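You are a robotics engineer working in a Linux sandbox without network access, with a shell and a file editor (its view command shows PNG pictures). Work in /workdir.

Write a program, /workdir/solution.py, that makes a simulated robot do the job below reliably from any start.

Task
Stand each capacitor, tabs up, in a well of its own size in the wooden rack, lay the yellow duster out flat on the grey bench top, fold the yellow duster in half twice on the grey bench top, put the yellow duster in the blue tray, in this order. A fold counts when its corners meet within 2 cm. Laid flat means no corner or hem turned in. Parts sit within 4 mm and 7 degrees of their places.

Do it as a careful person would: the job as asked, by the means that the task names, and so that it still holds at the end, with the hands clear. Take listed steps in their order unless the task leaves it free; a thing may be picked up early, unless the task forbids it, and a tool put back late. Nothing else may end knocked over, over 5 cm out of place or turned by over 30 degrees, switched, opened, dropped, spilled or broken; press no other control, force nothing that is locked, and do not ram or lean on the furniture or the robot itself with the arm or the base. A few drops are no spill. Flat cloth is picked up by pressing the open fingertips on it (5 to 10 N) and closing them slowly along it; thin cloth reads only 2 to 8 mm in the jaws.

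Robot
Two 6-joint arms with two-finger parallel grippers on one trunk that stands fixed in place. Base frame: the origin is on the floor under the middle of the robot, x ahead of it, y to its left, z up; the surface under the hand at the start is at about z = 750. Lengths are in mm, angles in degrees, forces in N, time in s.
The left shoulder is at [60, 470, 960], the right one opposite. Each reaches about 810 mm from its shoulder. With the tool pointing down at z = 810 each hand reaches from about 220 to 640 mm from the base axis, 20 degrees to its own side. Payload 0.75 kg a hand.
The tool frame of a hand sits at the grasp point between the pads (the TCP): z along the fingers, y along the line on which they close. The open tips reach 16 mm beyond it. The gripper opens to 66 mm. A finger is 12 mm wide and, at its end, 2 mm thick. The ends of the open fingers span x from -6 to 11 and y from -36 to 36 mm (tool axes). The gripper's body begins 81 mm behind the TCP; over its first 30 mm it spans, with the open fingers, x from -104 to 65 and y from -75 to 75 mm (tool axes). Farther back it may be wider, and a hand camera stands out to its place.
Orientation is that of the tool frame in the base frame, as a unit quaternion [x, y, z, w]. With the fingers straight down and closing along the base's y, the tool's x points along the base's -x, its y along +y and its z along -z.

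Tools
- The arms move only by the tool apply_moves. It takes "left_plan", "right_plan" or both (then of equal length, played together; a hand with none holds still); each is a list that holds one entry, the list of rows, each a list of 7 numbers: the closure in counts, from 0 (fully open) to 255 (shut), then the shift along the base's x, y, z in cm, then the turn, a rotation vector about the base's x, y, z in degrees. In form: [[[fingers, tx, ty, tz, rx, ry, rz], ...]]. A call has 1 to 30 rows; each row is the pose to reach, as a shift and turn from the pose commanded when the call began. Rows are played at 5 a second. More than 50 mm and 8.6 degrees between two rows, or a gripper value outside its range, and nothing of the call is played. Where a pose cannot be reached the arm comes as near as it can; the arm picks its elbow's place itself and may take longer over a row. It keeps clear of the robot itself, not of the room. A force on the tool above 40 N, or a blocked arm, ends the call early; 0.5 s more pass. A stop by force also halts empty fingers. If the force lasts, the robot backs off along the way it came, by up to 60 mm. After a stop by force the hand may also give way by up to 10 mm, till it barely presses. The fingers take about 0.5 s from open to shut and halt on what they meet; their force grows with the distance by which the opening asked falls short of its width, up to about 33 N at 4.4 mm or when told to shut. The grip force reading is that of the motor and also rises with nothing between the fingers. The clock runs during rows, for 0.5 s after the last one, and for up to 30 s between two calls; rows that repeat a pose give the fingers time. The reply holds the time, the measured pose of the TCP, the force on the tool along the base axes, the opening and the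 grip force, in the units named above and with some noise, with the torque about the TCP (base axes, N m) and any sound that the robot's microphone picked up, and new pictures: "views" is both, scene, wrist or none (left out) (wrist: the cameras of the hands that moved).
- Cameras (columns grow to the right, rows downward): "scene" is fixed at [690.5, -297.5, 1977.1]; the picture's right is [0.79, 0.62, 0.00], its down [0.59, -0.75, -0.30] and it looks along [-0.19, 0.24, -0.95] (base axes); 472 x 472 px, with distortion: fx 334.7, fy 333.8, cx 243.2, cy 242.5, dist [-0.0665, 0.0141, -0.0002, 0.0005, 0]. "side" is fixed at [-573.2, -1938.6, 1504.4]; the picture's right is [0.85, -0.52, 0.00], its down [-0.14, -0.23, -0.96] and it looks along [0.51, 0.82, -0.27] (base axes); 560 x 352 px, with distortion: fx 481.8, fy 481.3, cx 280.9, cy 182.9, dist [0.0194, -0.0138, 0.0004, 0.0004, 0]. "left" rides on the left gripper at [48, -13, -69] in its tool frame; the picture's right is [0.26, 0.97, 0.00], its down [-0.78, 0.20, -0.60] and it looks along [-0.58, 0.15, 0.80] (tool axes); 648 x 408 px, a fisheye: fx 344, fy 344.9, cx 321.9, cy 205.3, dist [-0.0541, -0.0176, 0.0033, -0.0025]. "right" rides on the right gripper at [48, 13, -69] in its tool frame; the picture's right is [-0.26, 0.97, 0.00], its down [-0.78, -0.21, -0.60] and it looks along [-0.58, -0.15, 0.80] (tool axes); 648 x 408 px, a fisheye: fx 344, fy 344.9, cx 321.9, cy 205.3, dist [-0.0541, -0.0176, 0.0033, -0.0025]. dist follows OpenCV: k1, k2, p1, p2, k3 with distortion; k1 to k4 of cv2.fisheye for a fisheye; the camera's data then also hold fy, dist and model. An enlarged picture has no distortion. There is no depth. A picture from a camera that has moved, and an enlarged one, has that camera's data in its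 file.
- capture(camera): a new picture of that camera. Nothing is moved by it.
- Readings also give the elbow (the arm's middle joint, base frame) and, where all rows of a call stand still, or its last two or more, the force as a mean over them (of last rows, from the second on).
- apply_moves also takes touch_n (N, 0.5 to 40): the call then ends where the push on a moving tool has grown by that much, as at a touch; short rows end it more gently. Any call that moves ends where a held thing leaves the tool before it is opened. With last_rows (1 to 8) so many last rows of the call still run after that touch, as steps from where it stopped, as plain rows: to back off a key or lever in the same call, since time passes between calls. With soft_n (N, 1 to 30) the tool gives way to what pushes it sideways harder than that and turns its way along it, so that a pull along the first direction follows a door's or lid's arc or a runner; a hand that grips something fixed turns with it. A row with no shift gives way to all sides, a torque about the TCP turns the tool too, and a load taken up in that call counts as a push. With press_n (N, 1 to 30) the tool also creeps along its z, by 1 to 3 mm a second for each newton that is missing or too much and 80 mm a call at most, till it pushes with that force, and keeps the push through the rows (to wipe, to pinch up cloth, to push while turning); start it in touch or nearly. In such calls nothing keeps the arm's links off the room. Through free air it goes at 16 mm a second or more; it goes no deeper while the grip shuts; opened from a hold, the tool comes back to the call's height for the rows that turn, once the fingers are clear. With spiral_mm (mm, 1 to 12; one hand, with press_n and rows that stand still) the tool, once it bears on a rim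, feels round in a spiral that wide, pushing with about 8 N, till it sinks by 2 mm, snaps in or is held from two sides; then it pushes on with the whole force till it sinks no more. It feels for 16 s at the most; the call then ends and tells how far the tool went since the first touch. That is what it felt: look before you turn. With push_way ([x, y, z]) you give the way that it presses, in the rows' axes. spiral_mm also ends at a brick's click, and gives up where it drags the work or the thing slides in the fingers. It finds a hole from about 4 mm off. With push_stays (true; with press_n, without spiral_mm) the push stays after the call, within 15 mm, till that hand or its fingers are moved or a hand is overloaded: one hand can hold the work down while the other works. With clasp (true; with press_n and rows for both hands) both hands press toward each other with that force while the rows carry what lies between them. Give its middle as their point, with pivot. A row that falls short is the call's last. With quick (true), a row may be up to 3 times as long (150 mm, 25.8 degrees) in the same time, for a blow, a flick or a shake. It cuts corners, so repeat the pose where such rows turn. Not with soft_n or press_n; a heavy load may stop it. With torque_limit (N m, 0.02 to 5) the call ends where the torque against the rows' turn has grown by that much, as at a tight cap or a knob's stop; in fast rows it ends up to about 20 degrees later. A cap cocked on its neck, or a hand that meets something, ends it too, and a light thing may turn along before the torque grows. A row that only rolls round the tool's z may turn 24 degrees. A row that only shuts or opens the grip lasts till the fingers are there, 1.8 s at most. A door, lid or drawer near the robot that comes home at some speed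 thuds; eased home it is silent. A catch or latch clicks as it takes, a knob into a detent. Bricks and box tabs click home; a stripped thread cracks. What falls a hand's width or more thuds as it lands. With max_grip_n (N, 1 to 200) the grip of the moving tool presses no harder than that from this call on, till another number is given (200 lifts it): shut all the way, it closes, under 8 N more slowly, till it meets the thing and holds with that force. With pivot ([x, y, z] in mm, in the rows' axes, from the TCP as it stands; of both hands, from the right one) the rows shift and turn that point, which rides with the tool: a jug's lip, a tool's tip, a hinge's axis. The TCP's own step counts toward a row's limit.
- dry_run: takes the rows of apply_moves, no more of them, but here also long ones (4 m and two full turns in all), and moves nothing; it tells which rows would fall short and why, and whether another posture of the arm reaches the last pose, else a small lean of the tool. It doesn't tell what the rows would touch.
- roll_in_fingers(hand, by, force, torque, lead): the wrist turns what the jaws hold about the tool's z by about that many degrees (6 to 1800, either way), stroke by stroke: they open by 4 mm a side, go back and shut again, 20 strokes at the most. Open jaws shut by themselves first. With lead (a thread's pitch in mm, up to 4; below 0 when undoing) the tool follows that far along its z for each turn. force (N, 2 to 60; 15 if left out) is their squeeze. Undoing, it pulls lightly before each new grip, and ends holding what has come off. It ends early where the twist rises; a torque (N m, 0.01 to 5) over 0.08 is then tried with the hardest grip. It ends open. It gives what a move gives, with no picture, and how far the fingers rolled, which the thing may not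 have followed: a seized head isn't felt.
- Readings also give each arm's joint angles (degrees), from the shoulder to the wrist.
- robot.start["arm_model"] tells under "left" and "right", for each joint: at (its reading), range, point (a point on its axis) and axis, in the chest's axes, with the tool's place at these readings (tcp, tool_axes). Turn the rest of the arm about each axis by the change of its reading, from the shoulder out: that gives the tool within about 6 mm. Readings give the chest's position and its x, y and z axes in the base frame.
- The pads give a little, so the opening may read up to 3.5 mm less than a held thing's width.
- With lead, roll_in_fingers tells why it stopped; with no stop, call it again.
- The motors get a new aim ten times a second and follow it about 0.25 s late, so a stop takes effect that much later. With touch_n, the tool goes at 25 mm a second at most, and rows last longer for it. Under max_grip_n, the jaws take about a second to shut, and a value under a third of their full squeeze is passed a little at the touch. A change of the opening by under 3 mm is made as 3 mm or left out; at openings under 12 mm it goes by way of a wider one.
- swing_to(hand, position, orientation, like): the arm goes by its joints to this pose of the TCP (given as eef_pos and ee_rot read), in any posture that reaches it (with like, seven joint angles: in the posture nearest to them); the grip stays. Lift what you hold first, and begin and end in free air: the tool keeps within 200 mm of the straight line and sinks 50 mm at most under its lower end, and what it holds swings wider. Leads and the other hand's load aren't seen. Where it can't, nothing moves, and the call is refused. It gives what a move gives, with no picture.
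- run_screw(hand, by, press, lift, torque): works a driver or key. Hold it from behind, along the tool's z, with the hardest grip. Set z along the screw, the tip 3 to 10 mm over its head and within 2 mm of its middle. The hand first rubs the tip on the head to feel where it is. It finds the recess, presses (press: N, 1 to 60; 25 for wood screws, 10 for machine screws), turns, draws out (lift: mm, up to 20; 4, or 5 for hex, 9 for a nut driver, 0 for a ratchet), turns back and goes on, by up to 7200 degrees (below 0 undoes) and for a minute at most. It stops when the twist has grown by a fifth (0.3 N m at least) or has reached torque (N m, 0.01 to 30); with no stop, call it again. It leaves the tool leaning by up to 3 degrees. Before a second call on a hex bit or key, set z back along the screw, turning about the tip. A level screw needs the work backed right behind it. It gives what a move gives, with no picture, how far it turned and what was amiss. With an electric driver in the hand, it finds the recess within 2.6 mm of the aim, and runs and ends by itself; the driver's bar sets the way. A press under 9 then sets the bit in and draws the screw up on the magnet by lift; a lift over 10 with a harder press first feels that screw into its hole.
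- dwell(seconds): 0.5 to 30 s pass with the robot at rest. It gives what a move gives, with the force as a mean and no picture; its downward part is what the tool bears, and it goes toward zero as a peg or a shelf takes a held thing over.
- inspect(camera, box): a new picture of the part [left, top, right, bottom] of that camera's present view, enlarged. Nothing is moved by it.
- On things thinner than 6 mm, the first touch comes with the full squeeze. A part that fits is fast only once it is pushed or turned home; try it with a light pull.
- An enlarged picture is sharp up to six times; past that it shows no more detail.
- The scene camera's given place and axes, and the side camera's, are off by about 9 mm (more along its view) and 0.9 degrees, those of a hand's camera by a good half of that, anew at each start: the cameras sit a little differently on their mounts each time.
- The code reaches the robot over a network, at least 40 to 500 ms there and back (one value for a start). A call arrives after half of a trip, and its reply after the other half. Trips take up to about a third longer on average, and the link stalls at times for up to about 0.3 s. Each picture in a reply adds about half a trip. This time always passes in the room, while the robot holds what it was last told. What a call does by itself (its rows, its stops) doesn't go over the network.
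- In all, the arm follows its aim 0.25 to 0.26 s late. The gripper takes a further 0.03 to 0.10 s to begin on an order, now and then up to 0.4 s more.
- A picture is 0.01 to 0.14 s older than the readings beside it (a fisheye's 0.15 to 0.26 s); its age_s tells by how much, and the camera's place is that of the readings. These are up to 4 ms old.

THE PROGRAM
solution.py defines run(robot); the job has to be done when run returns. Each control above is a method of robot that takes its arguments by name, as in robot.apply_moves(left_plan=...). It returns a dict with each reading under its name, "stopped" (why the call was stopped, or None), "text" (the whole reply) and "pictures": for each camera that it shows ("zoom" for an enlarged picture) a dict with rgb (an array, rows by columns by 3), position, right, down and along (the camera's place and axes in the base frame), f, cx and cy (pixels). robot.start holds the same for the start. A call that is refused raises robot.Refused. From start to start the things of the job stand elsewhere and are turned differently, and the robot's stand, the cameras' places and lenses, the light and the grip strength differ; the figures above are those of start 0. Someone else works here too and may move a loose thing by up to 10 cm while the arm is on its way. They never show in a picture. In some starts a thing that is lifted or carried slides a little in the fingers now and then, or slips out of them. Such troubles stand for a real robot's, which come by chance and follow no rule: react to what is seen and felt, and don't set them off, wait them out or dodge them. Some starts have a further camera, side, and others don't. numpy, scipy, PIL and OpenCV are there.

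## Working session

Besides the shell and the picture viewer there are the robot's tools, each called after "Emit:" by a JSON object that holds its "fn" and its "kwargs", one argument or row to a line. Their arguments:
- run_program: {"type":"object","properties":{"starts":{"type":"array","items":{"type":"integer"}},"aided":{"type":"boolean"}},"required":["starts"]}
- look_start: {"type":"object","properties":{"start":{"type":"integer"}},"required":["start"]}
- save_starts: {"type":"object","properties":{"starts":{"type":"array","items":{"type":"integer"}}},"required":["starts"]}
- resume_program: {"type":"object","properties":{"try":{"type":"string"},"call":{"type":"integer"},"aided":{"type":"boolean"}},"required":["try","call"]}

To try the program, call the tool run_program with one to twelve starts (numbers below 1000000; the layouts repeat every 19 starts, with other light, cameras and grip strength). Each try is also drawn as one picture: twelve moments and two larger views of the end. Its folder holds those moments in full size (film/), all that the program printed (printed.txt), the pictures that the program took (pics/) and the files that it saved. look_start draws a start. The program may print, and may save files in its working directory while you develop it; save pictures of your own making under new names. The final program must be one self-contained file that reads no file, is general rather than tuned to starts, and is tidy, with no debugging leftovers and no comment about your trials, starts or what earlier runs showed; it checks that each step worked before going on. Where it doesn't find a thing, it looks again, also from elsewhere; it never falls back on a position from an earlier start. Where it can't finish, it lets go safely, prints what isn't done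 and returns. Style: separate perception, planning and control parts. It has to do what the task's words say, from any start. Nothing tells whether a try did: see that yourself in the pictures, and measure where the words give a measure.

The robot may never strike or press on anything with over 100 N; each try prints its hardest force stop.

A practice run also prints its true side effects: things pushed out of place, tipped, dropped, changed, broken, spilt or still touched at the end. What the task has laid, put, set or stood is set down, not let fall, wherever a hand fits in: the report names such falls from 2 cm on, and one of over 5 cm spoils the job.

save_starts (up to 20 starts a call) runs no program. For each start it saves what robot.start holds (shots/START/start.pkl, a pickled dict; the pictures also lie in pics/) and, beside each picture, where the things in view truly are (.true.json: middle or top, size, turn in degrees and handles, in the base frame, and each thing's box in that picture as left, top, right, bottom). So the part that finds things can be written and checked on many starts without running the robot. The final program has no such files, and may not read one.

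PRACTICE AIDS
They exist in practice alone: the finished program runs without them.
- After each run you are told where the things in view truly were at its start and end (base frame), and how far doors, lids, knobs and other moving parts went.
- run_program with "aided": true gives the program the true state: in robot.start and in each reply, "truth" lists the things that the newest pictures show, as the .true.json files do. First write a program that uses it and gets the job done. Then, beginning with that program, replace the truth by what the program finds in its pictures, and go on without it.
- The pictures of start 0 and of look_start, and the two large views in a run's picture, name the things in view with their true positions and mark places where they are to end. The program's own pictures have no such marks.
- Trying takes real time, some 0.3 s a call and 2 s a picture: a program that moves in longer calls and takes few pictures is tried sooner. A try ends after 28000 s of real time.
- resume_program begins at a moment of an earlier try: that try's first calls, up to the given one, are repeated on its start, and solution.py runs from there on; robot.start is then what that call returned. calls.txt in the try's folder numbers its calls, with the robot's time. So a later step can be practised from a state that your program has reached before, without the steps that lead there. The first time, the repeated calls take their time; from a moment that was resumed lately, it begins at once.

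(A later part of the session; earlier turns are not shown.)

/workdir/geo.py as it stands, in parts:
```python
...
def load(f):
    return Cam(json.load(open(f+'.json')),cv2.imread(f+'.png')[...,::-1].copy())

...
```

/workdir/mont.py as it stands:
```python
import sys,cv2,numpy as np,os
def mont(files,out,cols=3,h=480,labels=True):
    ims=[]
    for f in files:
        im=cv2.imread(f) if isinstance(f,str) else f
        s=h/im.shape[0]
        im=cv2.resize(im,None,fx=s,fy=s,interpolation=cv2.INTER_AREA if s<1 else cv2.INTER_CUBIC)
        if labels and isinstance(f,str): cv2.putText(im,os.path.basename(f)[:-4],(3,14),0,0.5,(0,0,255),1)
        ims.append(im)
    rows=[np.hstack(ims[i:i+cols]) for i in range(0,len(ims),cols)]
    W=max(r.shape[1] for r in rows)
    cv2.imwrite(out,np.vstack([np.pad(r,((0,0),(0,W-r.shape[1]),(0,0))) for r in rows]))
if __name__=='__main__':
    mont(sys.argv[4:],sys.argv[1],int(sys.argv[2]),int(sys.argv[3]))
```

View /workdir/v/a.png

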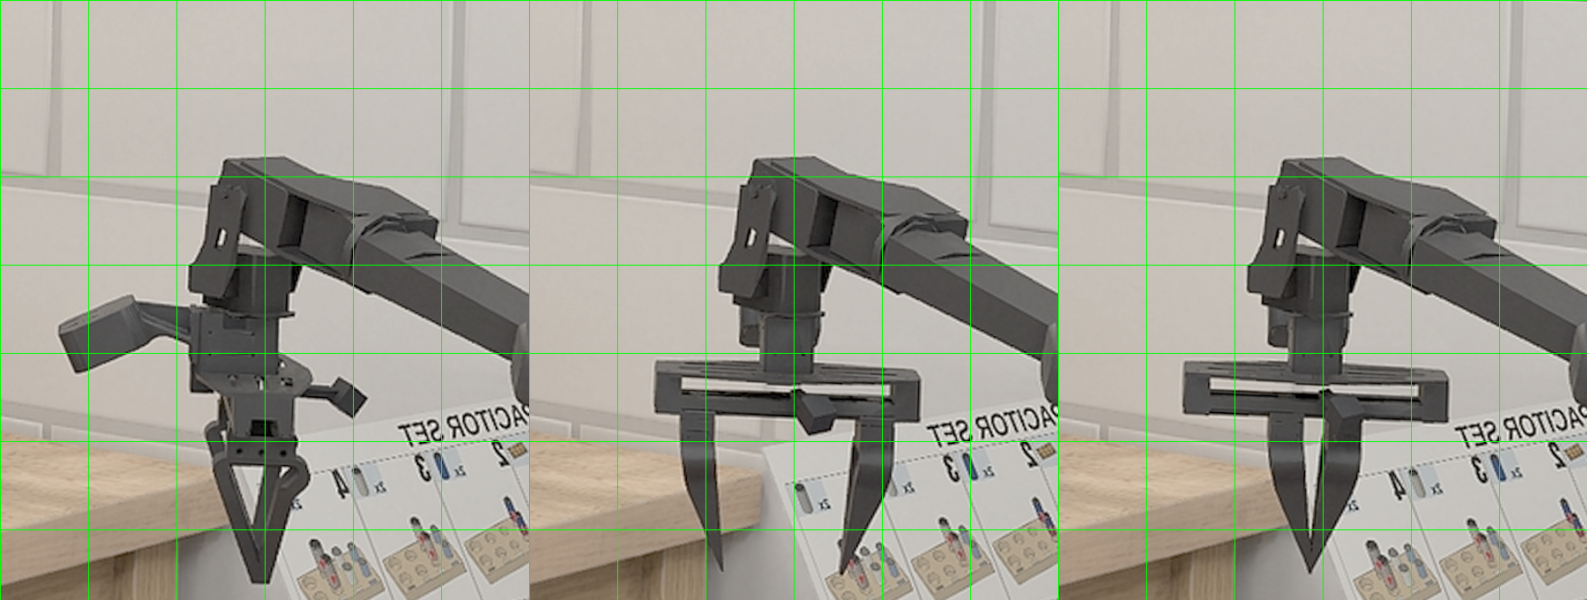

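View /workdir/v/b.png

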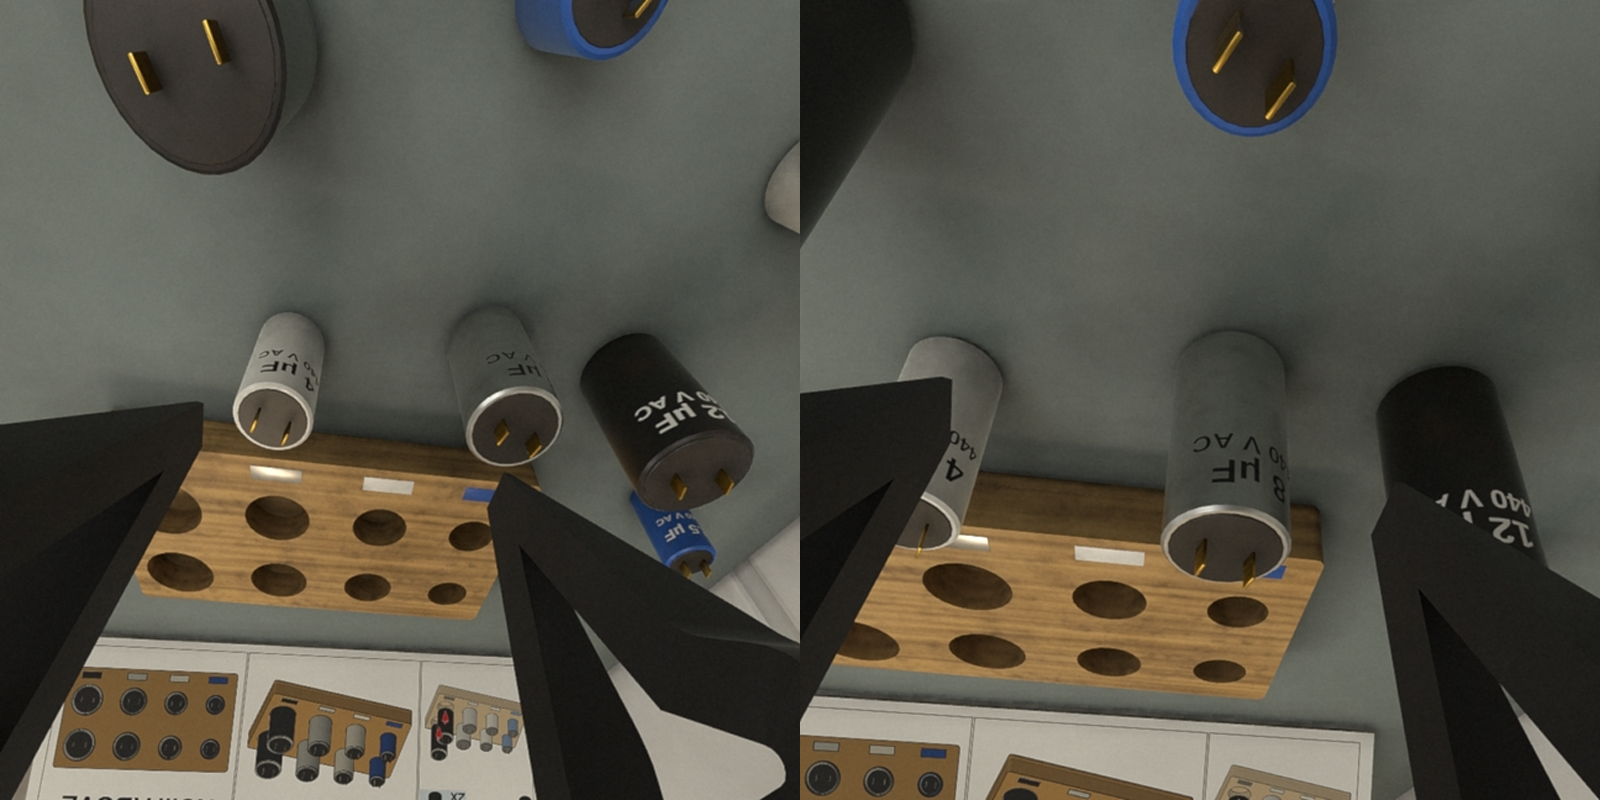

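```bash
cd /workdir && mkdir -p src
cat > src/a_head.py <<'EOF'
"""Rack the capacitors, lay the duster out flat, fold it twice and put it in the tray.

Parts of this file: geometry, perception, calibration, planning, control, and the job itself.
Lengths are in mm. Angles are in radians unless a name or a comment says degrees. Poses are 4 x 4 matrices.
"""
import copy
import itertools
from dataclasses import dataclass, field

import cv2
import numpy as np
from scipy.ndimage import map_coordinates
from scipy.optimize import least_squares
from scipy.spatial.transform import Rotation

BENCH_Z = 750.0
BENCH_SIZE = np.array([680.0, 1040.0])
WALL_GAP = 15.0                              # between the bench's left edge and the wall
RACK_SIZE = np.array([230.0, 130.0, 28.0])
RACK_TOP_Z = BENCH_Z + RACK_SIZE[2]
WELL_DEPTH = 22.0
WELL_PLAY = 0.3                              # a well's radius less that of its capacitor
TRAY_SIZE = np.array([280.0, 230.0, 30.0])
TRAY_FLOOR_Z = BENCH_Z + 4.0
CARD_SIZE = np.array([193.0, 420.0, 265.0])  # the instruction card, which stands like a tent
TAB_HEIGHT = 9.0
TIP_REACH = 16.0                             # of the fingertips beyond the TCP
FULL_OPENING = 66.0
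UP = np.array([0.0, 0.0, 1.0])


@dataclass(frozen=True)
class Kind:
    """A size of capacitor, and the place of its two wells along the rack."""
    name: str
    radius: float
    height: float
    well_x: float


KINDS = (Kind('blue', 12.5, 55.0, -87.5), Kind('white', 15.0, 62.0, -33.5),
         Kind('silver', 17.5, 70.0, 24.5), Kind('black', 20.0, 78.0, 86.5))
WELLS = tuple((kind, np.array([kind.well_x, y, 0.0])) for kind in KINDS for y in (35.5, -22.5))


class Trouble(Exception):
    """A step could not be done."""

EOF
cat > src/b_geometry.py <<'EOF'

# ======================================================================================================
# Geometry
# ======================================================================================================

def unit(vector):
    vector = np.asarray(vector, float)
    return vector / (np.linalg.norm(vector, axis=-1, keepdims=True) + 1e-12)


def turn(rotation_vector):
    return cv2.Rodrigues(np.asarray(rotation_vector, float))[0]


def turn_vector(matrix):
    return Rotation.from_matrix(matrix).as_rotvec()


def nearest_turn(matrix):
    u, _, vt = np.linalg.svd(np.asarray(matrix, float))
    return u @ vt


def make_pose(position=(0, 0, 0), axes=np.eye(3)):
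    pose = np.eye(4)
    pose[:3, :3], pose[:3, 3] = axes, position
    return pose


def small_pose(change):
    """The pose of a shift (mm) and a rotation vector (degrees)."""
    return make_pose(change[:3], turn(np.radians(change[3:6])))


def pose_change(pose):
    return np.r_[pose[:3, 3], np.degrees(turn_vector(pose[:3, :3]))]


def level_pose(x, y, z, yaw):
    return make_pose((x, y, z), turn((0, 0, yaw)))


def yaw_of(pose):
    return np.arctan2(pose[1, 0], pose[0, 0])


def inverse(pose):
    return make_pose(-pose[:3, :3].T @ pose[:3, 3], pose[:3, :3].T)


def carry(pose, points):
    return np.asarray(points, float) @ pose[:3, :3].T + pose[:3, 3]


def shifted(pose, shift):
    return make_pose(pose[:3, 3] + shift, pose[:3, :3])


def lifted(pose, height):
    return shifted(pose, height * UP)


def blend(first, second, share):
    swing = turn_vector(second[:3, :3] @ first[:3, :3].T)
    return make_pose(first[:3, 3] + share * (second[:3, 3] - first[:3, 3]), turn(share * swing) @ first[:3, :3])


def tool_axes(yaw=0.0, lean=0.0, roll=0.0):
    """Fingers down with the camera facing `yaw`, the tips swung forward by `lean` and to the left by `roll` (degrees)."""
    yaw, lean, roll = np.radians([yaw, lean, roll])
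    return turn((0, 0, yaw)) @ turn((0, -lean, 0)) @ turn((roll, 0, 0)) @ np.diag([-1.0, 1.0, -1.0])


def heading(angle):
    return np.stack([np.cos(angle), np.sin(angle), np.zeros_like(angle)], -1)


def bearing(vector):
    return np.arctan2(vector[1], vector[0])


def wrapped(angle, period=2 * np.pi):
    return (angle + period / 2) % period - period / 2


def at_height(points, z):
    points = np.asarray(points, float)
    return np.concatenate([points[..., :2], np.broadcast_to(z, points.shape[:-1])[..., None]], -1)


def flat_distance(first, second):
    return np.linalg.norm(np.asarray(first)[..., :2] - np.asarray(second)[..., :2], axis=-1)


def box_corners(size):
    """The four corners of a rectangle about the origin, anticlockwise."""
    return np.array([[1, 1, 0], [-1, 1, 0], [-1, -1, 0], [1, -1, 0]]) * np.r_[size[:2], 0] / 2


class View:
    """A picture and the camera that took it; `pose` has the picture's right, down and along as its axes."""

    def __init__(self, picture):
        self.rgb = np.asarray(picture['rgb'], np.float32)
        axes = nearest_turn(np.array([picture['right'], picture['down'], picture['along']]).T)
        self.pose = make_pose(picture['position'], axes)
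        self.focal = np.array([picture['f'], picture.get('fy', picture['f'])])
        self.centre = np.array([picture['cx'], picture['cy']])
        self.model = picture.get('model')
        self.dist = np.asarray(picture.get('dist', ()), float)
        self.size = np.array(self.rgb.shape[1::-1])

    @property
    def position(self):
        return self.pose[:3, 3]

    def placed(self, pose):
        view = copy.copy(self)
        view.pose = pose
        return view

    def _distort(self, local):
        k = self.dist
        if self.model == 'fisheye':
            radius = np.hypot(local[..., 0], local[..., 1]) + 1e-9
            angle = np.arctan2(radius, local[..., 2])
            a2 = np.minimum(angle, 1.25) ** 2
            return local[..., :2] * (angle * (1 + a2 * (k[0] + a2 * (k[1] + a2 * (k[2] + a2 * k[3])))) / radius)[..., None]
        flat = local[..., :2] / np.maximum(local[..., 2:], 1e-3)
        if self.model is None:
            return flat
        x, y = flat[..., 0], flat[..., 1]
        r2 = np.minimum(x * x + y * y, 2.0)
        gain = 1 + r2 * (k[0] + r2 * (k[1] + r2 * k[4]))
        return np.stack([x * gain + 2 * k[2] * x * y + k[3] * (r2 + 2 * x * x),
                         y * gain + k[2] * (r2 + 2 * y * y) + 2 * k[3] * x * y], -1)

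    def project(self, points):
        local = (np.asarray(points, float) - self.position) @ self.pose[:3, :3]
        return self._distort(local) * self.focal + self.centre

    def rays(self, pixels):
        wanted = (np.asarray(pixels, float) - self.centre) / self.focal
        guess = wanted.copy()
        for _ in range(12):
            if self.model == 'fisheye':
                angle = np.linalg.norm(guess, axis=-1, keepdims=True) + 1e-9
                local = np.concatenate([guess / angle * np.sin(angle), np.cos(angle)], -1)
            else:
                local = at_height(guess, 1.0)
            guess = guess + wanted - self._distort(local)
        return unit(local) @ self.pose[:3, :3].T

    def on_level(self, pixels, z):
        rays = self.rays(pixels)
        return self.position + rays * ((z - self.position[2]) / np.minimum(rays[..., 2], -1e-3))[..., None]

    def shows(self, points, margin=2):
        pixels = self.project(points)
        return np.all((pixels >= margin) & (pixels <= self.size - 1 - margin), -1)

    def sample(self, points, image=None):
        """The image's values at a two-dimensional array of points; zero outside of the picture."""
        pixels = np.clip(self.project(points), -9, 9999).astype(np.float32)
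        image = self.rgb if image is None else np.asarray(image, np.float32)
        return cv2.remap(image, pixels[..., 0], pixels[..., 1], cv2.INTER_LINEAR)

    def covered_by(self, points):
        """Mask of the picture's part within the outline of these points."""
        mask = np.zeros(self.rgb.shape[:2], np.uint8)
        pixels = np.clip(self.project(points), -5000, 5000).reshape(-1, 2)
        cv2.fillConvexPoly(mask, cv2.convexHull(np.round(pixels).astype(np.int32)), 1)
        return mask > 0

    def box_round(self, points, least=40):
        """A square part of the picture that holds these points, as far as it can."""
        pixels = np.clip(self.project(points).reshape(-1, 2), 0, self.size)
        half = np.clip(np.ptp(pixels, axis=0).max() / 2, least, self.size.min() / 2 - 1)
        middle = np.clip((pixels.min(0) + pixels.max(0)) / 2, half, self.size - half)
        return [int(value) for value in np.r_[middle - half, middle + half]]


class Grid:
    """A level raster of points; columns run along its own x and rows along its own y."""

    def __init__(self, pose, size, step):
        self.pose, self.step = pose, step
        self.half = np.round(np.asarray(size[:2], float) / 2 / step)
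        x, y = np.meshgrid(*(np.arange(-half, half + 1) * step for half in self.half))
        self.local = np.stack([x, y, np.zeros_like(x)], -1)
        self.points = carry(pose, self.local)

    def point(self, cells):
        return carry(self.pose, at_height((np.asarray(cells, float) - self.half) * self.step, 0.0))

    def cell(self, points):
        return carry(inverse(self.pose), points)[..., :2] / self.step + self.half


class Chain:
    """The six moving joints of an arm, as the robot describes them."""
    JOINTS = [0, 1, 3, 4, 5, 6]

    def __init__(self, model, chest):
        self.zero = np.radians(np.array(model['at'])[self.JOINTS])
        self.limits = np.radians(np.array(model['range'])[self.JOINTS])
        self.points = np.array(model['point'])[self.JOINTS] + chest
        self.axes = unit(np.array(model['axis'])[self.JOINTS])
        self.tool = make_pose(np.array(model['tcp']) + chest, nearest_turn(np.array(model['tool_axes']).T))
        self.shoulder = self.points[1]

    def forward(self, joints):
        """The tool's pose, the Jacobian and a point on each joint's axis."""
        pose, axes, points = np.eye(4), np.empty((6, 3)), np.empty((6, 3))
        for i in range(6):
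            axes[i], points[i] = pose[:3, :3] @ self.axes[i], carry(pose, self.points[i])
            swing = turn(self.axes[i] * (joints[i] - self.zero[i]))
            pose = pose @ make_pose(self.points[i] - swing @ self.points[i], swing)
        pose = pose @ self.tool
        return pose, np.vstack([np.cross(axes, pose[:3, 3] - points).T, axes.T]), points

    def pose(self, joints):
        return self.forward(joints)[0]

    def weight_torques(self, joints):
        """Roughly what each joint bears of the arm's own weight (N m)."""
        _, jacobian, points = self.forward(joints)
        links = ((1, 1.3, (points[1] + points[2]) / 2), (2, 1.2, (points[2] + points[4]) / 2),
                 (3, 0.6, points[4]), (4, 1.0, points[5]))
        torques = np.zeros(6)
        for last, mass, middle in links:
            moments = np.cross((middle - points[:last + 1]) / 1000, -9.81 * mass * UP)
            torques[:last + 1] += np.sum(moments * jacobian[3:, :last + 1].T, 1)
        return torques

    def backward(self, pose, seed):
        """The joints near `seed` that give this pose, or None."""
        joints = np.array(seed, float)
        for _ in range(40):
            reached, jacobian, _ = self.forward(joints)
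            miss = np.r_[pose[:3, 3] - reached[:3, 3], 200 * turn_vector(pose[:3, :3] @ reached[:3, :3].T)]
            if np.abs(miss).max() < 0.02:
                return joints
            jacobian[3:] *= 200
            step = np.linalg.solve(jacobian.T @ jacobian + 4 * np.eye(6), jacobian.T @ miss)
            joints += step * min(1.0, 0.4 / np.abs(step).max())
        return None

    def direct(self, pose):
        """The joints for this pose with the elbow up and the wrist bent down, or None; limits aren't checked."""
        wrist = carry(pose @ inverse(self.tool), self.points[4])
        upper, fore = self.points[2] - self.shoulder, self.points[4] - self.points[2]
        lengths = np.linalg.norm(upper), np.linalg.norm(fore), np.linalg.norm(wrist - self.shoulder)
        if not 60 < lengths[2] < lengths[0] + lengths[1] - 1:
            return None

        def slopes(a, b, reach):
            rise = np.arcsin(reach[2] / np.linalg.norm(reach))
            c = np.linalg.norm(reach)
            return rise + np.arccos((a * a + c * c - b * b) / (2 * a * c)), np.arccos((a * a + b * b - c * c) / (2 * a * b))

        was, now = self.points[4] - self.shoulder, wrist - self.shoulder
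        (raised_was, bend_was), (raised, bend) = slopes(*lengths[:2], was), slopes(*lengths[:2], now)
        joints = self.zero.copy()
        joints[:3] += [wrapped(bearing(now) - bearing(was)) * self.axes[0, 2], raised_was - raised, bend_was - bend]
        joints[3:] = 0.0
        straight, jacobian, _ = self.forward(joints)
        roll, pitch, spin = jacobian[3:, 3:].T
        frame = np.array([roll, pitch, np.cross(roll, pitch)]).T
        wanted = nearest_turn(frame.T @ pose[:3, :3] @ straight[:3, :3].T @ frame)
        bent = np.arccos(np.clip(wanted[0, 0], -1, 1))
        joints[3:] = (np.arctan2(wanted[1, 0], -wanted[2, 0]), bent,
                      np.arctan2(wanted[0, 1], wanted[0, 2]) * np.sign(roll @ spin))
        return self.backward(pose, joints)

    def margin(self, joints):
        """How far the nearest joint is from its limit."""
        return min(np.min(joints - self.limits[:, 0]), np.min(self.limits[:, 1] - joints))

EOF
cat > build.py <<'EOF'
import glob,sys
s=''.join(open(f).read() for f in sorted(glob.glob('/workdir/src/*.py')))
open('/workdir/lib.py','w').write(s)
if len(sys.argv)>1:
    if sys.argv[1]=='lib': sys.exit()
    s+='\n'+open('/workdir/dev_common.py').read()+'\n'+open(sys.argv[1]).read()
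open('/workdir/solution.py','w').write(s.rstrip()+'\n')
EOF
python3 build.py lib && python3 -c "
from lib import *
import pickle,time
st,log=pickle.load(open('runs/003_start0/log.pkl','rb'))
for r in log[::3]:
    h=r['hand'];c=Chain(st['arm_model'][h],np.array(st['chest position']))
    t=time.time();q=c.direct(make_pose(r[h+'_eef_pos'],Rotation.from_quat(r[h+'_ee_rot']).as_matrix()))
    print(np.round(np.degrees(q)-np.array(r[h+'_joint angles'])[c.JOINTS],1),round(time.time()-t,4))
v=View(r['pictures'][h]);px=np.array([[10,200.],[600,30],[300,400]]);print(v.project(v.position+100*v.rays(px)))
"
```

```text
[ 0.  -0.   0.   0.  -0.1 -0. ] 0.0013
[-0.1  0.1 -0.2  0.   0.1 -0.1] 0.0006
[ 0.1  0.1 -0.1 -0.1  0.1 -0. ] 0.0005
[-0.   0.1 -0.1  0.   0.  -0.1] 0.0007
[-0.   0.  -0.1  0.   0.1  0. ] 0.0006
[ 0.   0.1 -0.  -0.1 -0.   0.1] 0.0007
[ 0.  -0.1  0.  -0.  -0.1  0. ] 0.0007
[ 0.   0.1 -0.  -0.  -0.   0.1] 0.0004
[ 0.   0.1 -0.2 -0.1  0.1  0.1] 0.0004
[ 0.  -0.   0.1 -0.  -0.1  0. ] 0.0006
[-0.   0.   0.   0.2  0.  -0.3] 0.0006
[-0.   0.1 -0.1 -0.   0.1 -0. ] 0.0007AttributeError: 'NoneType' object has no attribute 'degrees'

The above exception was the direct cause of the following exception:

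Traceback (most recent call last):
  File "<string>", line 8, in <module>
    print(np.round(np.degrees(q)-np.array(r[h+'_joint angles'])[c.JOINTS],1),round(time.time()-t,4))
                   ~~~~~~~~~~^^^
TypeError: loop of ufunc does not support argument 0 of type NoneType which has no callable degrees method
```

```bash
cd /workdir && cat > an6.py <<'EOF'
from lib import *
import pickle,json,glob
np.set_printoptions(precision=2,suppress=True,linewidth=200,sign=' ')
def truth(i):
    T={}
    for f in glob.glob(f'shots/{i}/pics/*.true.json'):
        for t in json.load(open(f))['things']: T[(t['name'],tuple(t.get('centre',t.get('top',[]))))]=t
    return list(T.values())
if __name__=='__main__':
  for i in range(0,19):
    s=pickle.load(open(f'shots/{i}/start.pkl','rb'));T={t['name']:t for t in truth(i)}
    out='%2d'%i
    for cam in ('scene','left','right'):
        v=View(s['pictures'][cam])
        g=Grid(level_pose(*T['grey bench top']['top'],0),BENCH_SIZE-60,5); c=v.sample(g.points).reshape(-1,3); c=c[c.sum(1)>200]
        ch=c/c[:,1:2]; c=c[(abs(ch[:,0]-ch[:,2])<.3)]
        b=np.median(c,0); out+=' | %s %s %3d'%(cam[0],b[[0,2]]/b[1],b[1])
        gain=np.array([128,136,128])/b
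        if cam!='right':
            r=T['wooden capacitor rack'];g=Grid(level_pose(*r['centre'][:2],778,np.radians(r['yaw'])),(200,110),3);c=v.sample(g.points).reshape(-1,3)*gain;c=c[c[:,0]>1.4*c[:,2]]
            if len(c): w=np.percentile(c,70,axis=0); out+=' wood %3d %s'%(w[0],w[1:]/w[0])
    print(out)
EOF
python3 an6.py
```

```text
 0 | s [ 0.98  0.93] 150 wood 163 [ 0.81  0.52] | l [ 0.98  0.9 ] 122 wood 174 [ 0.82  0.52] | r [ 0.95  0.96] 139
 1 | s [ 0.99  0.89] 131 wood 172 [ 0.83  0.54] | l [ 0.96  0.91] 135 wood 183 [ 0.83  0.54] | r [ 0.99  0.91] 187
 2 | s [ 0.98  0.93] 146 wood 170 [ 0.82  0.54] | l [ 0.96  0.94] 139 wood 186 [ 0.83  0.54] | r [ 0.95  0.97] 159
 3 | s [ 1.    0.91] 134 wood 169 [ 0.82  0.54] | l [ 1.03  0.9 ] 101 wood 196 [ 0.82  0.53] | r [ 0.99  0.93] 154
 4 | s [ 0.98  0.94] 157 wood 162 [ 0.82  0.53] | l [ 1.    0.93] 134 wood 178 [ 0.82  0.52] | r [ 1.04  0.91] 160
 5 | s [ 0.98  0.96] 141 wood 170 [ 0.82  0.54] | l [ 0.97  0.93] 118 wood 180 [ 0.82  0.52] | r [ 0.98  0.94] 143
 6 | s [ 0.97  0.92] 137 wood 167 [ 0.82  0.54] | l [ 0.97  0.93] 136 wood 178 [ 0.82  0.53] | r [ 0.98  0.96] 135
 7 | s [ 0.88  0.99] 124 wood 175 [ 0.81  0.52] | l [ 0.98  0.93] 111 wood 196 [ 0.82  0.53] | r [ 1.02  0.93] 156
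 8 | s [ 1.03  0.91] 133 wood 165 [ 0.82  0.53] | l [ 1.02  0.91] 113 wood 192 [ 0.83  0.53] | r [ 1.02  0.91] 166
 9 | s [ 1.06  0.86] 139 wood 163 [ 0.83  0.54] | l [ 1.    0.88] 134 wood 193 [ 0.83  0.54] | r [ 1.05  0.89] 159
10 | s [ 0.95  0.96] 147 wood 169 [ 0.82  0.54] | l [ 0.98  0.94] 126 wood 199 [ 0.82  0.54] | r [ 0.98  0.96] 172
11 | s [ 1.03  0.89] 122 wood 186 [ 0.82  0.53] | l [ 1.02  0.93] 145 wood 180 [ 0.82  0.53] | r [ 1.04  0.89] 151
12 | s [ 0.99  0.9 ] 140 wood 171 [ 0.82  0.53] | l [ 1.02  0.91] 126 wood 189 [ 0.83  0.53] | r [ 0.91  0.98] 164
13 | s [ 0.99  0.93] 145 wood 167 [ 0.82  0.54] | l [ 1.02  0.87] 121 wood 184 [ 0.82  0.52] | r [ 0.99  0.92] 186
14 | s [ 0.99  0.92] 127 wood 171 [ 0.82  0.53] | l [ 1.    0.91] 117 wood 194 [ 0.81  0.53] | r [ 0.96  0.94] 127
15 | s [ 0.98  0.91] 142 wood 166 [ 0.83  0.54] | l [ 1.   0.9] 125 wood 169 [ 0.82  0.53] | r [ 0.95  0.92] 152
16 | s [ 0.98  0.95] 140 wood 169 [ 0.83  0.54] | l [ 1.01  0.96] 116 wood 188 [ 0.83  0.53] | r [ 1.01  0.93] 132
17 | s [ 1.01  0.89] 131 wood 168 [ 0.82  0.53] | l [ 1.01  0.9 ] 106 wood 191 [ 0.82  0.52] | r [ 1.02  0.89] 166
18 | s [ 1.   0.9] 135 wood 163 [ 0.81  0.53] | l [ 1.01  0.92] 120 wood 180 [ 0.82  0.52] | r [ 1.    0.92] 145
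```

```bash
cd /workdir && cat > src/c_perception.py <<'EOF'

# ======================================================================================================
# Perception: colours, edges, and the fixed things
# ======================================================================================================

GREY = 128.0


def bench_colour(view, former=None):
    """The colour in which this picture shows the bench top, or `former` if it shows too little of it."""
    colours = view.sample(Grid(level_pose(560, 115, BENCH_Z, 0), (600, 960), 6).points).reshape(-1, 3)
    colours = colours[colours.min(1) > 50] if former is None else view.rgb[::4, ::4].reshape(-1, 3)
    guess = np.array([0.99, 1.0, 0.92]) if former is None else former / former[1]
    colours = colours[(colours[:, 1] > 70) & (colours[:, 1] < 225)]
    for tolerance in ((0.13, 0.06, 0.035) if former is None else (0.035,)):
        alike = colours[np.abs(colours / colours[:, 1:2] - guess).max(1) < tolerance]
        if len(alike) < 300:
            return guess * GREY if former is None else former
        colour = np.median(alike, 0)
        guess = colour / colour[1]
    return colour if former is None else former / former[1] * colour[1]


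def ramp(value, low, high):
    return np.clip((value - low) / (high - low), 0, 1)


def shares(rgb):
    """Green and blue as shares of red."""
    return rgb[..., 1] / (rgb[..., 0] + 1), rgb[..., 2] / (rgb[..., 0] + 1)


def bright_wood(rgb):
    green, blue = shares(rgb)
    return ramp(rgb[..., 0], 95, 135) * ramp(-np.abs(blue - 0.53), -0.2, -0.12) * ramp(-np.abs(green - 0.77), -0.14, -0.08)


def bench_grey(rgb):
    level = rgb.mean(-1)
    return ramp(-np.ptp(rgb, axis=-1) / (level + 1), -0.075, -0.04) * ramp(level, 65, 90) * ramp(-level, -190, -165)


def blueness(rgb):
    return (rgb[..., 2] - rgb[..., 0]) / (rgb[..., 2] + rgb[..., 0] + 20)


def smooth(image, sigma):
    return cv2.GaussianBlur(np.asarray(image, np.float32), (0, 0), sigma)


def values_at(image, pixels, outside=np.nan):
    where = [pixels[..., 1], pixels[..., 0]]
    if image.ndim == 2:
        return map_coordinates(np.asarray(image, np.float32), where, order=1, cval=outside)
    return np.stack([values_at(image[..., i], pixels, outside) for i in range(image.shape[2])], -1)


@dataclass
class Edges:
    """Where a picture shows the edges of a model."""
    pixels: np.ndarray
    normals: np.ndarray
    found: np.ndarray
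    before: np.ndarray
    after: np.ndarray

    def misses(self, view, points):
        return np.sum((view.project(points[self.found]) - self.pixels[self.found]) * self.normals[self.found], 1)


def snap_to_edges(view, points, tangents, outwards, reach, step_of, least):
    """Searches `reach` mm across each model edge for the greatest `step_of(inner colour, outer colour)`."""
    pixels = view.project(points)
    along = unit(view.project(points + 0.3 * tangents) - pixels)
    normals = np.stack([along[:, 1], -along[:, 0]], 1)
    normals *= np.sign(np.sum(normals * (view.project(points + 0.3 * outwards) - pixels), 1))[:, None]
    span = max(2.0, reach * view.focal[0] / np.median(np.linalg.norm(points - view.position, axis=1)))
    offsets = np.arange(-span - 1, span + 1.01, 0.25)
    profiles = values_at(smooth(view.rgb, 0.6), pixels[:, None] + offsets[:, None] * normals[:, None])
    inside = ~np.isnan(profiles).any((1, 2))
    profiles = np.nan_to_num(profiles)
    steps = step_of(profiles[:, :-8], profiles[:, 8:])
    best, rows = steps.argmax(1), np.arange(len(points))
    found = inside & (best > 0) & (best < steps.shape[1] - 1) & (steps[rows, best] > least)
    best = np.clip(best, 1, steps.shape[1] - 2)
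    low, top, high = (steps[rows, best + i] for i in (-1, 0, 1))
    offset = offsets[best + 4] + 0.25 * np.clip(0.5 * (low - high) / (low - 2 * top + high - 1e-9), -1, 1)
    return Edges(pixels + offset[:, None] * normals, normals, found, profiles[rows, best], profiles[rows, best + 8])


def circle(radius, count):
    """Points, tangents and outward directions."""
    outwards = heading(np.arange(count) * 2 * np.pi / count)
    return radius * outwards, np.cross(UP, outwards), outwards


def outline(corners, spacing, trim):
    """Points, tangents and outward directions along the sides of an anticlockwise polygon."""
    points, tangents = [], []
    for first, second in zip(corners, np.roll(corners, -1, 0)):
        lengths = np.arange(trim, np.linalg.norm(second - first) - trim, spacing)
        points.append(first + lengths[:, None] * unit(second - first))
        tangents.append(np.tile(unit(second - first), (len(lengths), 1)))
    tangents = np.vstack(tangents)
    return np.vstack(points), tangents, np.cross(tangents, UP)


def best_match(view, evidence, template, guess, span, yaws):
    """The level pose near `guess` at which `template`, a Grid with weights, gathers the most evidence."""
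    grid, weights = template
    best = (-np.inf, None)
    for yaw in yaws:
        area = Grid(guess @ level_pose(0, 0, 0, yaw), 2 * grid.half * grid.step + 2 * span, grid.step)
        scores = cv2.matchTemplate(view.sample(area.points, evidence), weights.astype(np.float32), cv2.TM_CCORR)
        _, score, _, cell = cv2.minMaxLoc(scores)
        if score > best[0]:
            best = (score, make_pose(area.point(np.array(cell) + grid.half), area.pose[:3, :3]))
    return best[0] / np.abs(weights).sum(), best[1]


def within(points, size, grow=0.0):
    return np.all(np.abs(points[..., :2]) < np.asarray(size[:2]) / 2 + grow, -1)


def rack_template(step):
    grid = Grid(np.eye(4), RACK_SIZE + 30, step)
    weights = np.where(within(grid.local, RACK_SIZE), 1.0, -1.0)
    for kind, centre in WELLS:
        weights[flat_distance(grid.local, centre) < kind.radius] = -2.0
    return grid, weights


def rack_edges():
    """Points, tangents, directions toward the wood, and which of them lie on a well."""
    wells = [circle(kind.radius + WELL_PLAY, 40) for kind, _ in WELLS]
    sides = outline(box_corners(RACK_SIZE), 5, 9)
    points = np.vstack([well[0] + centre for well, (_, centre) in zip(wells, WELLS)] + [sides[0]])
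    return (points, np.vstack([well[1] for well in wells] + [sides[1]]),
            np.vstack([well[2] for well in wells] + [-sides[2]]), np.arange(len(points)) < 40 * len(WELLS))


def search_rack(view, guess, span, turns, hidden=None):
    """A rough pose of the rack's top within `span` mm and `turns` degrees of `guess`, with its score."""
    evidence = 2 * bright_wood(smooth(view.rgb, 0.7)) - 1
    if hidden is not None:
        evidence[hidden] = 0
    _, rough = best_match(view, evidence, rack_template(4), guess, span, np.radians(np.arange(-turns, turns + 1, 4)))
    return best_match(view, evidence, rack_template(2), rough, 8, np.radians(np.arange(-3, 4)))


@dataclass
class Sighting:
    """The rack's pose as one picture shows it, and the weight of each of its six parts."""
    pose: np.ndarray
    information: np.ndarray
    support: int


def fit_rack(view, guess, level, hidden=None):
    """The pose of the rack's top from its edges; with `level` it only shifts and turns on the bench."""
    points, tangents, woodward, on_well = rack_edges()
    free = [0, 1, 5] if level else list(range(6))
    pose = guess

    def moved(change):
        full = np.zeros(6)
        full[free] = change[:-1]
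        return pose @ small_pose(full)

    for reach in (7, 5, 3.5, 2.2, 1.4):
        world = carry(pose, points)
        edges = snap_to_edges(view, world, tangents @ pose[:3, :3].T, woodward @ pose[:3, :3].T, reach,
                              lambda inner, outer: outer[..., 0] - inner[..., 0], 15)
        edges.found &= (shares(edges.after)[1] < 0.75) & ((shares(edges.before)[1] < 0.8) | ~on_well)
        edges.found &= on_well | (np.sum(woodward @ pose[:3, :3].T * (world - view.position), 1) < 0)
        if hidden is not None:
            edges.found &= values_at(hidden, edges.pixels, 1) < 0.1
        if edges.found.sum() < 40:
            return None
        fit = least_squares(lambda x: np.r_[edges.misses(view, carry(moved(x), points)) + x[-1], 3 * x[-1], 0.01 * x],
                            np.zeros(len(free) + 1), loss='cauchy', f_scale=max(0.3, reach / 6))
        pose = moved(fit.x)
    good = np.abs(fit.fun[:edges.found.sum()]) < 0.6
    if good.sum() < 40 or good.mean() < 0.6:
        return None
    spread = np.linalg.inv(fit.jac.T @ fit.jac)[:-1, :-1]
    return Sighting(pose, np.linalg.inv(spread), int((good & on_well[edges.found]).sum()))


def find_bench(view):
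    """The pose of the bench top's middle."""
    grid = Grid(np.eye(4), BENCH_SIZE + 80, 5)
    weights = np.where(within(grid.local, BENCH_SIZE), 1.0, -1.0) * ~within(grid.local, BENCH_SIZE, -40)
    return best_match(view, bench_grey(smooth(view.rgb, 0.7)), (grid, weights), level_pose(560, 115, BENCH_Z, 0),
                      200, [0.0])[1]


def find_tray(view, guess, span, turns):
    """The pose of the middle of the tray's rim, or None."""
    grid = Grid(np.eye(4), TRAY_SIZE + 40, 4)
    weights = np.where(within(grid.local, TRAY_SIZE), 1.0, -1.0)
    evidence = 2 * ramp(blueness(view.rgb), 0.12, 0.25) - 1
    score, pose = best_match(view, evidence, (grid, weights), guess, span, np.radians(np.arange(-turns, turns + 1, 4)))
    if score < 0.15:
        return None
    points, tangents, outwards = outline(box_corners(TRAY_SIZE), 6, 25)
    for reach in (12, 6, 3):
        world, axes = carry(pose, points), pose[:3, :3].T
        edges = snap_to_edges(view, world, tangents @ axes, outwards @ axes, reach,
                              lambda inner, outer: blueness(inner) - blueness(outer), 0.08)
        if edges.found.sum() < 30:
            return None
        # A wall that faces the camera hides the rim's outer edge, and ends at its own foot.
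        facing = np.sum(outwards @ axes * (view.position - world), 1) > 0
        seen = points - np.outer(facing, TRAY_SIZE[2] * UP)
        fit = least_squares(lambda x: np.r_[edges.misses(view, carry(pose @ level_pose(x[0], x[1], 0, x[2] / 100),
                                                                      seen + x[3] * outwards)), 0.5 * x[3], 0.01 * x],
                            np.zeros(4), loss='cauchy', f_scale=0.7)
        pose = pose @ level_pose(fit.x[0], fit.x[1], 0, fit.x[2] / 100)
    return pose


def card_face():
    depth, width, height = CARD_SIZE
    return np.array([[-depth / 2, width / 2, 0], [-depth / 2, -width / 2, 0], [0, -width / 2, height], [0, width / 2, height]])


def find_card(view, bench):
    """The pose of the middle of the instruction card's foot, or None."""
    level = view.rgb.mean(-1)
    paper = ramp(level, 160, 185) * ramp(-np.ptp(view.rgb, axis=-1) / (level + 1), -0.25, -0.17)
    face = card_face()
    across, up = face[1] - face[0], face[3] - face[0]
    u = np.linspace(0.02, 0.98, 28)[:, None]
    w = np.linspace(0.03, 0.6, 10)[:, None]
    inner = face[0] + np.vstack([u * across + 0.015 * up, 0.01 * across + w * up, 0.99 * across + w * up])
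    outer = face[0] + np.vstack([u * across - (12, 0, 0), -0.03 * across + w * up, 1.03 * across + w * up])

    def scores(poses):
        def seen(points):
            x, y, yaw = poses.T[:, :, None]
            world = np.stack([x + np.cos(yaw) * points[:, 0] - np.sin(yaw) * points[:, 1],
                              y + np.sin(yaw) * points[:, 0] + np.cos(yaw) * points[:, 1],
                              BENCH_Z + points[:, 2] + 0 * x], -1)
            return view.sample(world, paper)
        return (seen(inner) - seen(outer)).mean(1)

    best = np.r_[bench[:2, 3] + (150, 150), 0.0]
    for spans, steps in (((200, 300, 0.6), (8, 20, 0.06)), ((12, 30, 0.06), (2, 3, 0.01))):
        tries = best + np.array(list(itertools.product(*(np.arange(-a, a + b / 2, b) for a, b in zip(spans, steps)))))
        results = np.concatenate([scores(part) for part in np.array_split(tries, 8)])
        best = tries[results.argmax()]
    return level_pose(best[0], best[1], BENCH_Z, best[2]) if results.max() > 0.3 else None

EOF
python3 build.py lib; cat > an7.py <<'EOF'
from an6 import *
import time
for i in range(19):
    s=pickle.load(open(f'shots/{i}/start.pkl','rb'));T={t['name']:t for t in truth(i)}
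    v=View(s['pictures']['scene']); v.rgb=v.rgb*(GREY/bench_colour(v)).astype(np.float32)
    t=time.time()
    b=find_bench(v); sc,r=search_rack(v,level_pose(520,200,778,-np.pi/2),320,88); f=fit_rack(v,r,True)
    tr=find_tray(v,level_pose(500,0,780,0),400,88); c=find_card(v,b)
    def e(p,n,k='centre',o=0): return 'None' if p is None else '%s %5.1f'%(np.round(p[:2,3]-T[n][k][:2]),np.degrees(yaw_of(p))-T[n]['yaw']+o)
    print(i,'bench',e(b,'grey bench top','top',90),'rack %.2f'%sc,e(r,'wooden capacitor rack'),f and f.support,'tray',e(tr,'blue tray',o=-90),'card',c is not None and (c[:2,3],round(np.degrees(yaw_of(c)))),T.get('leaflet',{}).get('centre'),round(time.time()-t,1))
st,log=pickle.load(open('runs/003_start0/log.pkl','rb'))
for r in log[1::4]:
    v=View(r['pictures'][r['hand']]);c=bench_colour(v);print(r['hand'],c/c[1],c[1])
EOF
python3 an7.py
```

```text
0 bench [-30. -20.]   0.0 rack 0.73 [-17.  -7.]  -1.0 320 tray [-22.  -5.]  -0.5 card (array([ 780.,  349.]), 5) None 0.8
1 bench [ -5. -10.]   0.0 rack 0.75 [ 14.   7.]   0.0 304 tray [ 14.   2.]  -0.3 card (array([ 839.,  312.]), -6) None 0.7
2 bench [  0. -25.]   0.0 rack 0.80 [  6. -11.]   0.0 320 tray [ 10. -10.]   0.3 card (array([ 770.,  380.]), 1) None 0.7
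3 bench [-30. -25.]   0.0 rack 0.78 [-16.  -6.]  -0.0 320 tray [-17.  -9.]   0.1 card (array([ 780.,  300.]), -11) None 0.7
4 bench [ 10. -25.]   0.0 rack 0.81 [ 18. -20.]   0.0 313 tray [ 21. -14.]   0.0 card (array([ 856.,  357.]), 0) None 0.7
5 bench [-15. -10.]   0.0 rack 0.78 [-9. -8.]  -1.0 284 tray [-15.   4.]  -0.8 card (array([ 857.,  372.]), 1) [820.0, 381.0, 883.0] 0.7
6 bench [  0. -20.]   0.0 rack 0.80 [  7. -14.]   0.0 319 tray [10. -9.]   0.0 card (array([ 836.,  331.]), -2) None 0.7
7 bench [-25. -35.]   0.0 rack 0.73 [-20. -42.]  -1.0 232 tray [-17. -25.]   0.2 card (array([ 791.,  250.]), -1) None 0.7
8 bench [-25. -10.]   0.0 rack 0.75 [-13.  11.]   0.0 315 tray [-13.   5.]   0.0 card (array([ 835.,  305.]), -1) None 0.7
9 bench [-5.  5.]   0.0 rack 0.79 [  6.  24.]   0.0 310 tray [  7.  19.]   0.1 card (array([ 915.,  405.]), 1) None 0.7
10 bench [  5. -25.]   0.0 rack 0.79 [15. -6.]   0.0 320 tray [20. -9.]   0.4 card (array([ 891.,  360.]), 5) None 0.7
11 bench [  0. -10.]   0.0 rack 0.62 [ 6.  1.]  -1.0 294 tray [-6.  2.]  -0.5 card (array([ 784.,  324.]), -1) None 0.6
12 bench [-10. -10.]   0.0 rack 0.76 [ 0. -5.]   0.0 315 tray [-2.  2.]  -0.2 card (array([ 788.,  298.]), 7) None 0.6
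13 bench [ 5.  5.]   0.0 rack 0.80 [ 13.   8.]   0.0 319 tray [ 13.  16.]  -0.4 card (array([ 855.,  390.]), -1) None 0.7
14 bench [-15.   0.]   0.0 rack 0.79 [-10.   1.]  -0.0 314 tray [-6.  9.]   0.2 card (array([ 829.,  362.]), -2) None 0.7
15 bench [ -5. -15.]   0.0 rack 0.82 [ 5. -3.]   0.0 320 tray [ 9. -2.]   0.3 card (array([ 785.,  393.]), 5) [731.0, 383.0, 883.0] 0.7
16 bench [15. -5.]   0.0 rack 0.79 [17. -2.]   1.0 320 tray [ 22.   4.]   0.2 card (array([ 763.,  383.]), 1) None 0.7
17 bench [-30. -20.]   0.0 rack 0.79 [-17.  -6.]   0.0 319 tray [-16.  -7.]   0.2 card (array([ 764.,  382.]), 0) [778.0, 401.0, 883.0] 0.7
18 bench [ 0.  0.]   0.0 rack 0.78 [ 7. -3.]   0.0 304 tray [  4.  12.]  -0.5 card (array([ 834.,  302.]), -1) None 0.7
left [ 0.97  1.    0.91] 136.24707
left [ 0.97  1.    0.9 ] 115.59375
left [ 0.97  1.    0.91] 132.23145
left [ 0.97  1.    0.91] 137.0625
left [ 0.97  1.    0.91] 118.728516
left [ 0.97  1.    0.91] 122.4375
left [ 0.97  1.    0.91] 137.93555
right [ 0.94  1.    0.96] 133.22852
right [ 0.94  1.    0.96] 138.46875
```

```bash
cd /workdir && python3 - <<'EOF'
s=open('src/c_perception.py').read()
a=s.index('def find_bench'); b=s.index('def find_tray')
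s=s[:a]+'''def find_bench(view):
    """The pose of the bench top's middle."""
    points, _, outwards = outline(box_corners(BENCH_SIZE), 10, 10)
    colours, grey = smooth(view.rgb, 0.7), bench_grey(smooth(view.rgb, 0.7))
    shifts = at_height(np.array(list(itertools.product(np.arange(420, 700, 3.0), np.arange(0, 230, 3.0)))), BENCH_Z)
    inner, outer = (shifts[:, None] + points + side * outwards for side in (-5, 5))
    contrast = ramp(np.linalg.norm(view.sample(inner, colours) - view.sample(outer, colours), axis=-1), 4, 45)
    return make_pose(shifts[np.argmax((contrast * view.sample(inner, grey) * view.shows(outer)).sum(1))])


'''+s[b:]
open('src/c_perception.py','w').write(s)
EOF
python3 build.py lib; cat > an7.py <<'EOF'
from an6 import *
from mont import mont
import time
ims=[]
for i in range(19):
    s=pickle.load(open(f'shots/{i}/start.pkl','rb'));T={t['name']:t for t in truth(i)}
    v=View(s['pictures']['scene']); v.rgb=v.rgb*(GREY/bench_colour(v)).astype(np.float32)
    b=find_bench(v);tr=find_tray(v,level_pose(500,0,780,0),400,88); c=find_card(v,b)
    print(i,(b[:2,3]-T['grey bench top']['top'][:2])-(tr[:2,3]-T['blue tray']['centre'][:2]),end=';')
    if i in(1,5,7,9,11,15):
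        im=cv2.resize(np.clip(v.rgb,0,255).astype(np.uint8),None,fx=3,fy=3,interpolation=cv2.INTER_CUBIC)[...,::-1].copy()
        px=v.project(carry(c,card_face()))*3+1;cv2.polylines(im,[px.astype(np.int32)],True,(0,0,255),1)
        m=px.mean(0).astype(int);im=np.pad(im,((300,300),(300,300),(0,0)));ims.append(im[m[1]:m[1]+600,m[0]:m[0]+600])
mont(ims,'v/a.png',3,450)
EOF
python3 an7.py
```

```text
0 [  7.15 -13.72];1 [-10.54 -11.84];2 [ 4.45 -9.14];3 [-7.08 -6.86];4 [ -9.11 -10.97];5 [ 0.31 -8.23];6 [-3.87 -7.14];7 [ -3.85 -12.19];8 [  9.31 -12.4 ];9 [-12.55 -13.82];10 [-11.59  -9.74];11 [10.79 -8.82];12 [-1.49 -5.7 ];13 [-0.79 -2.14];14 [-2.72 -3.67];15 [ 3.47 -7.86];16 [-2.27 -2.44];17 [ 5.89 -9.03];18 [-1.8  -9.95];
```

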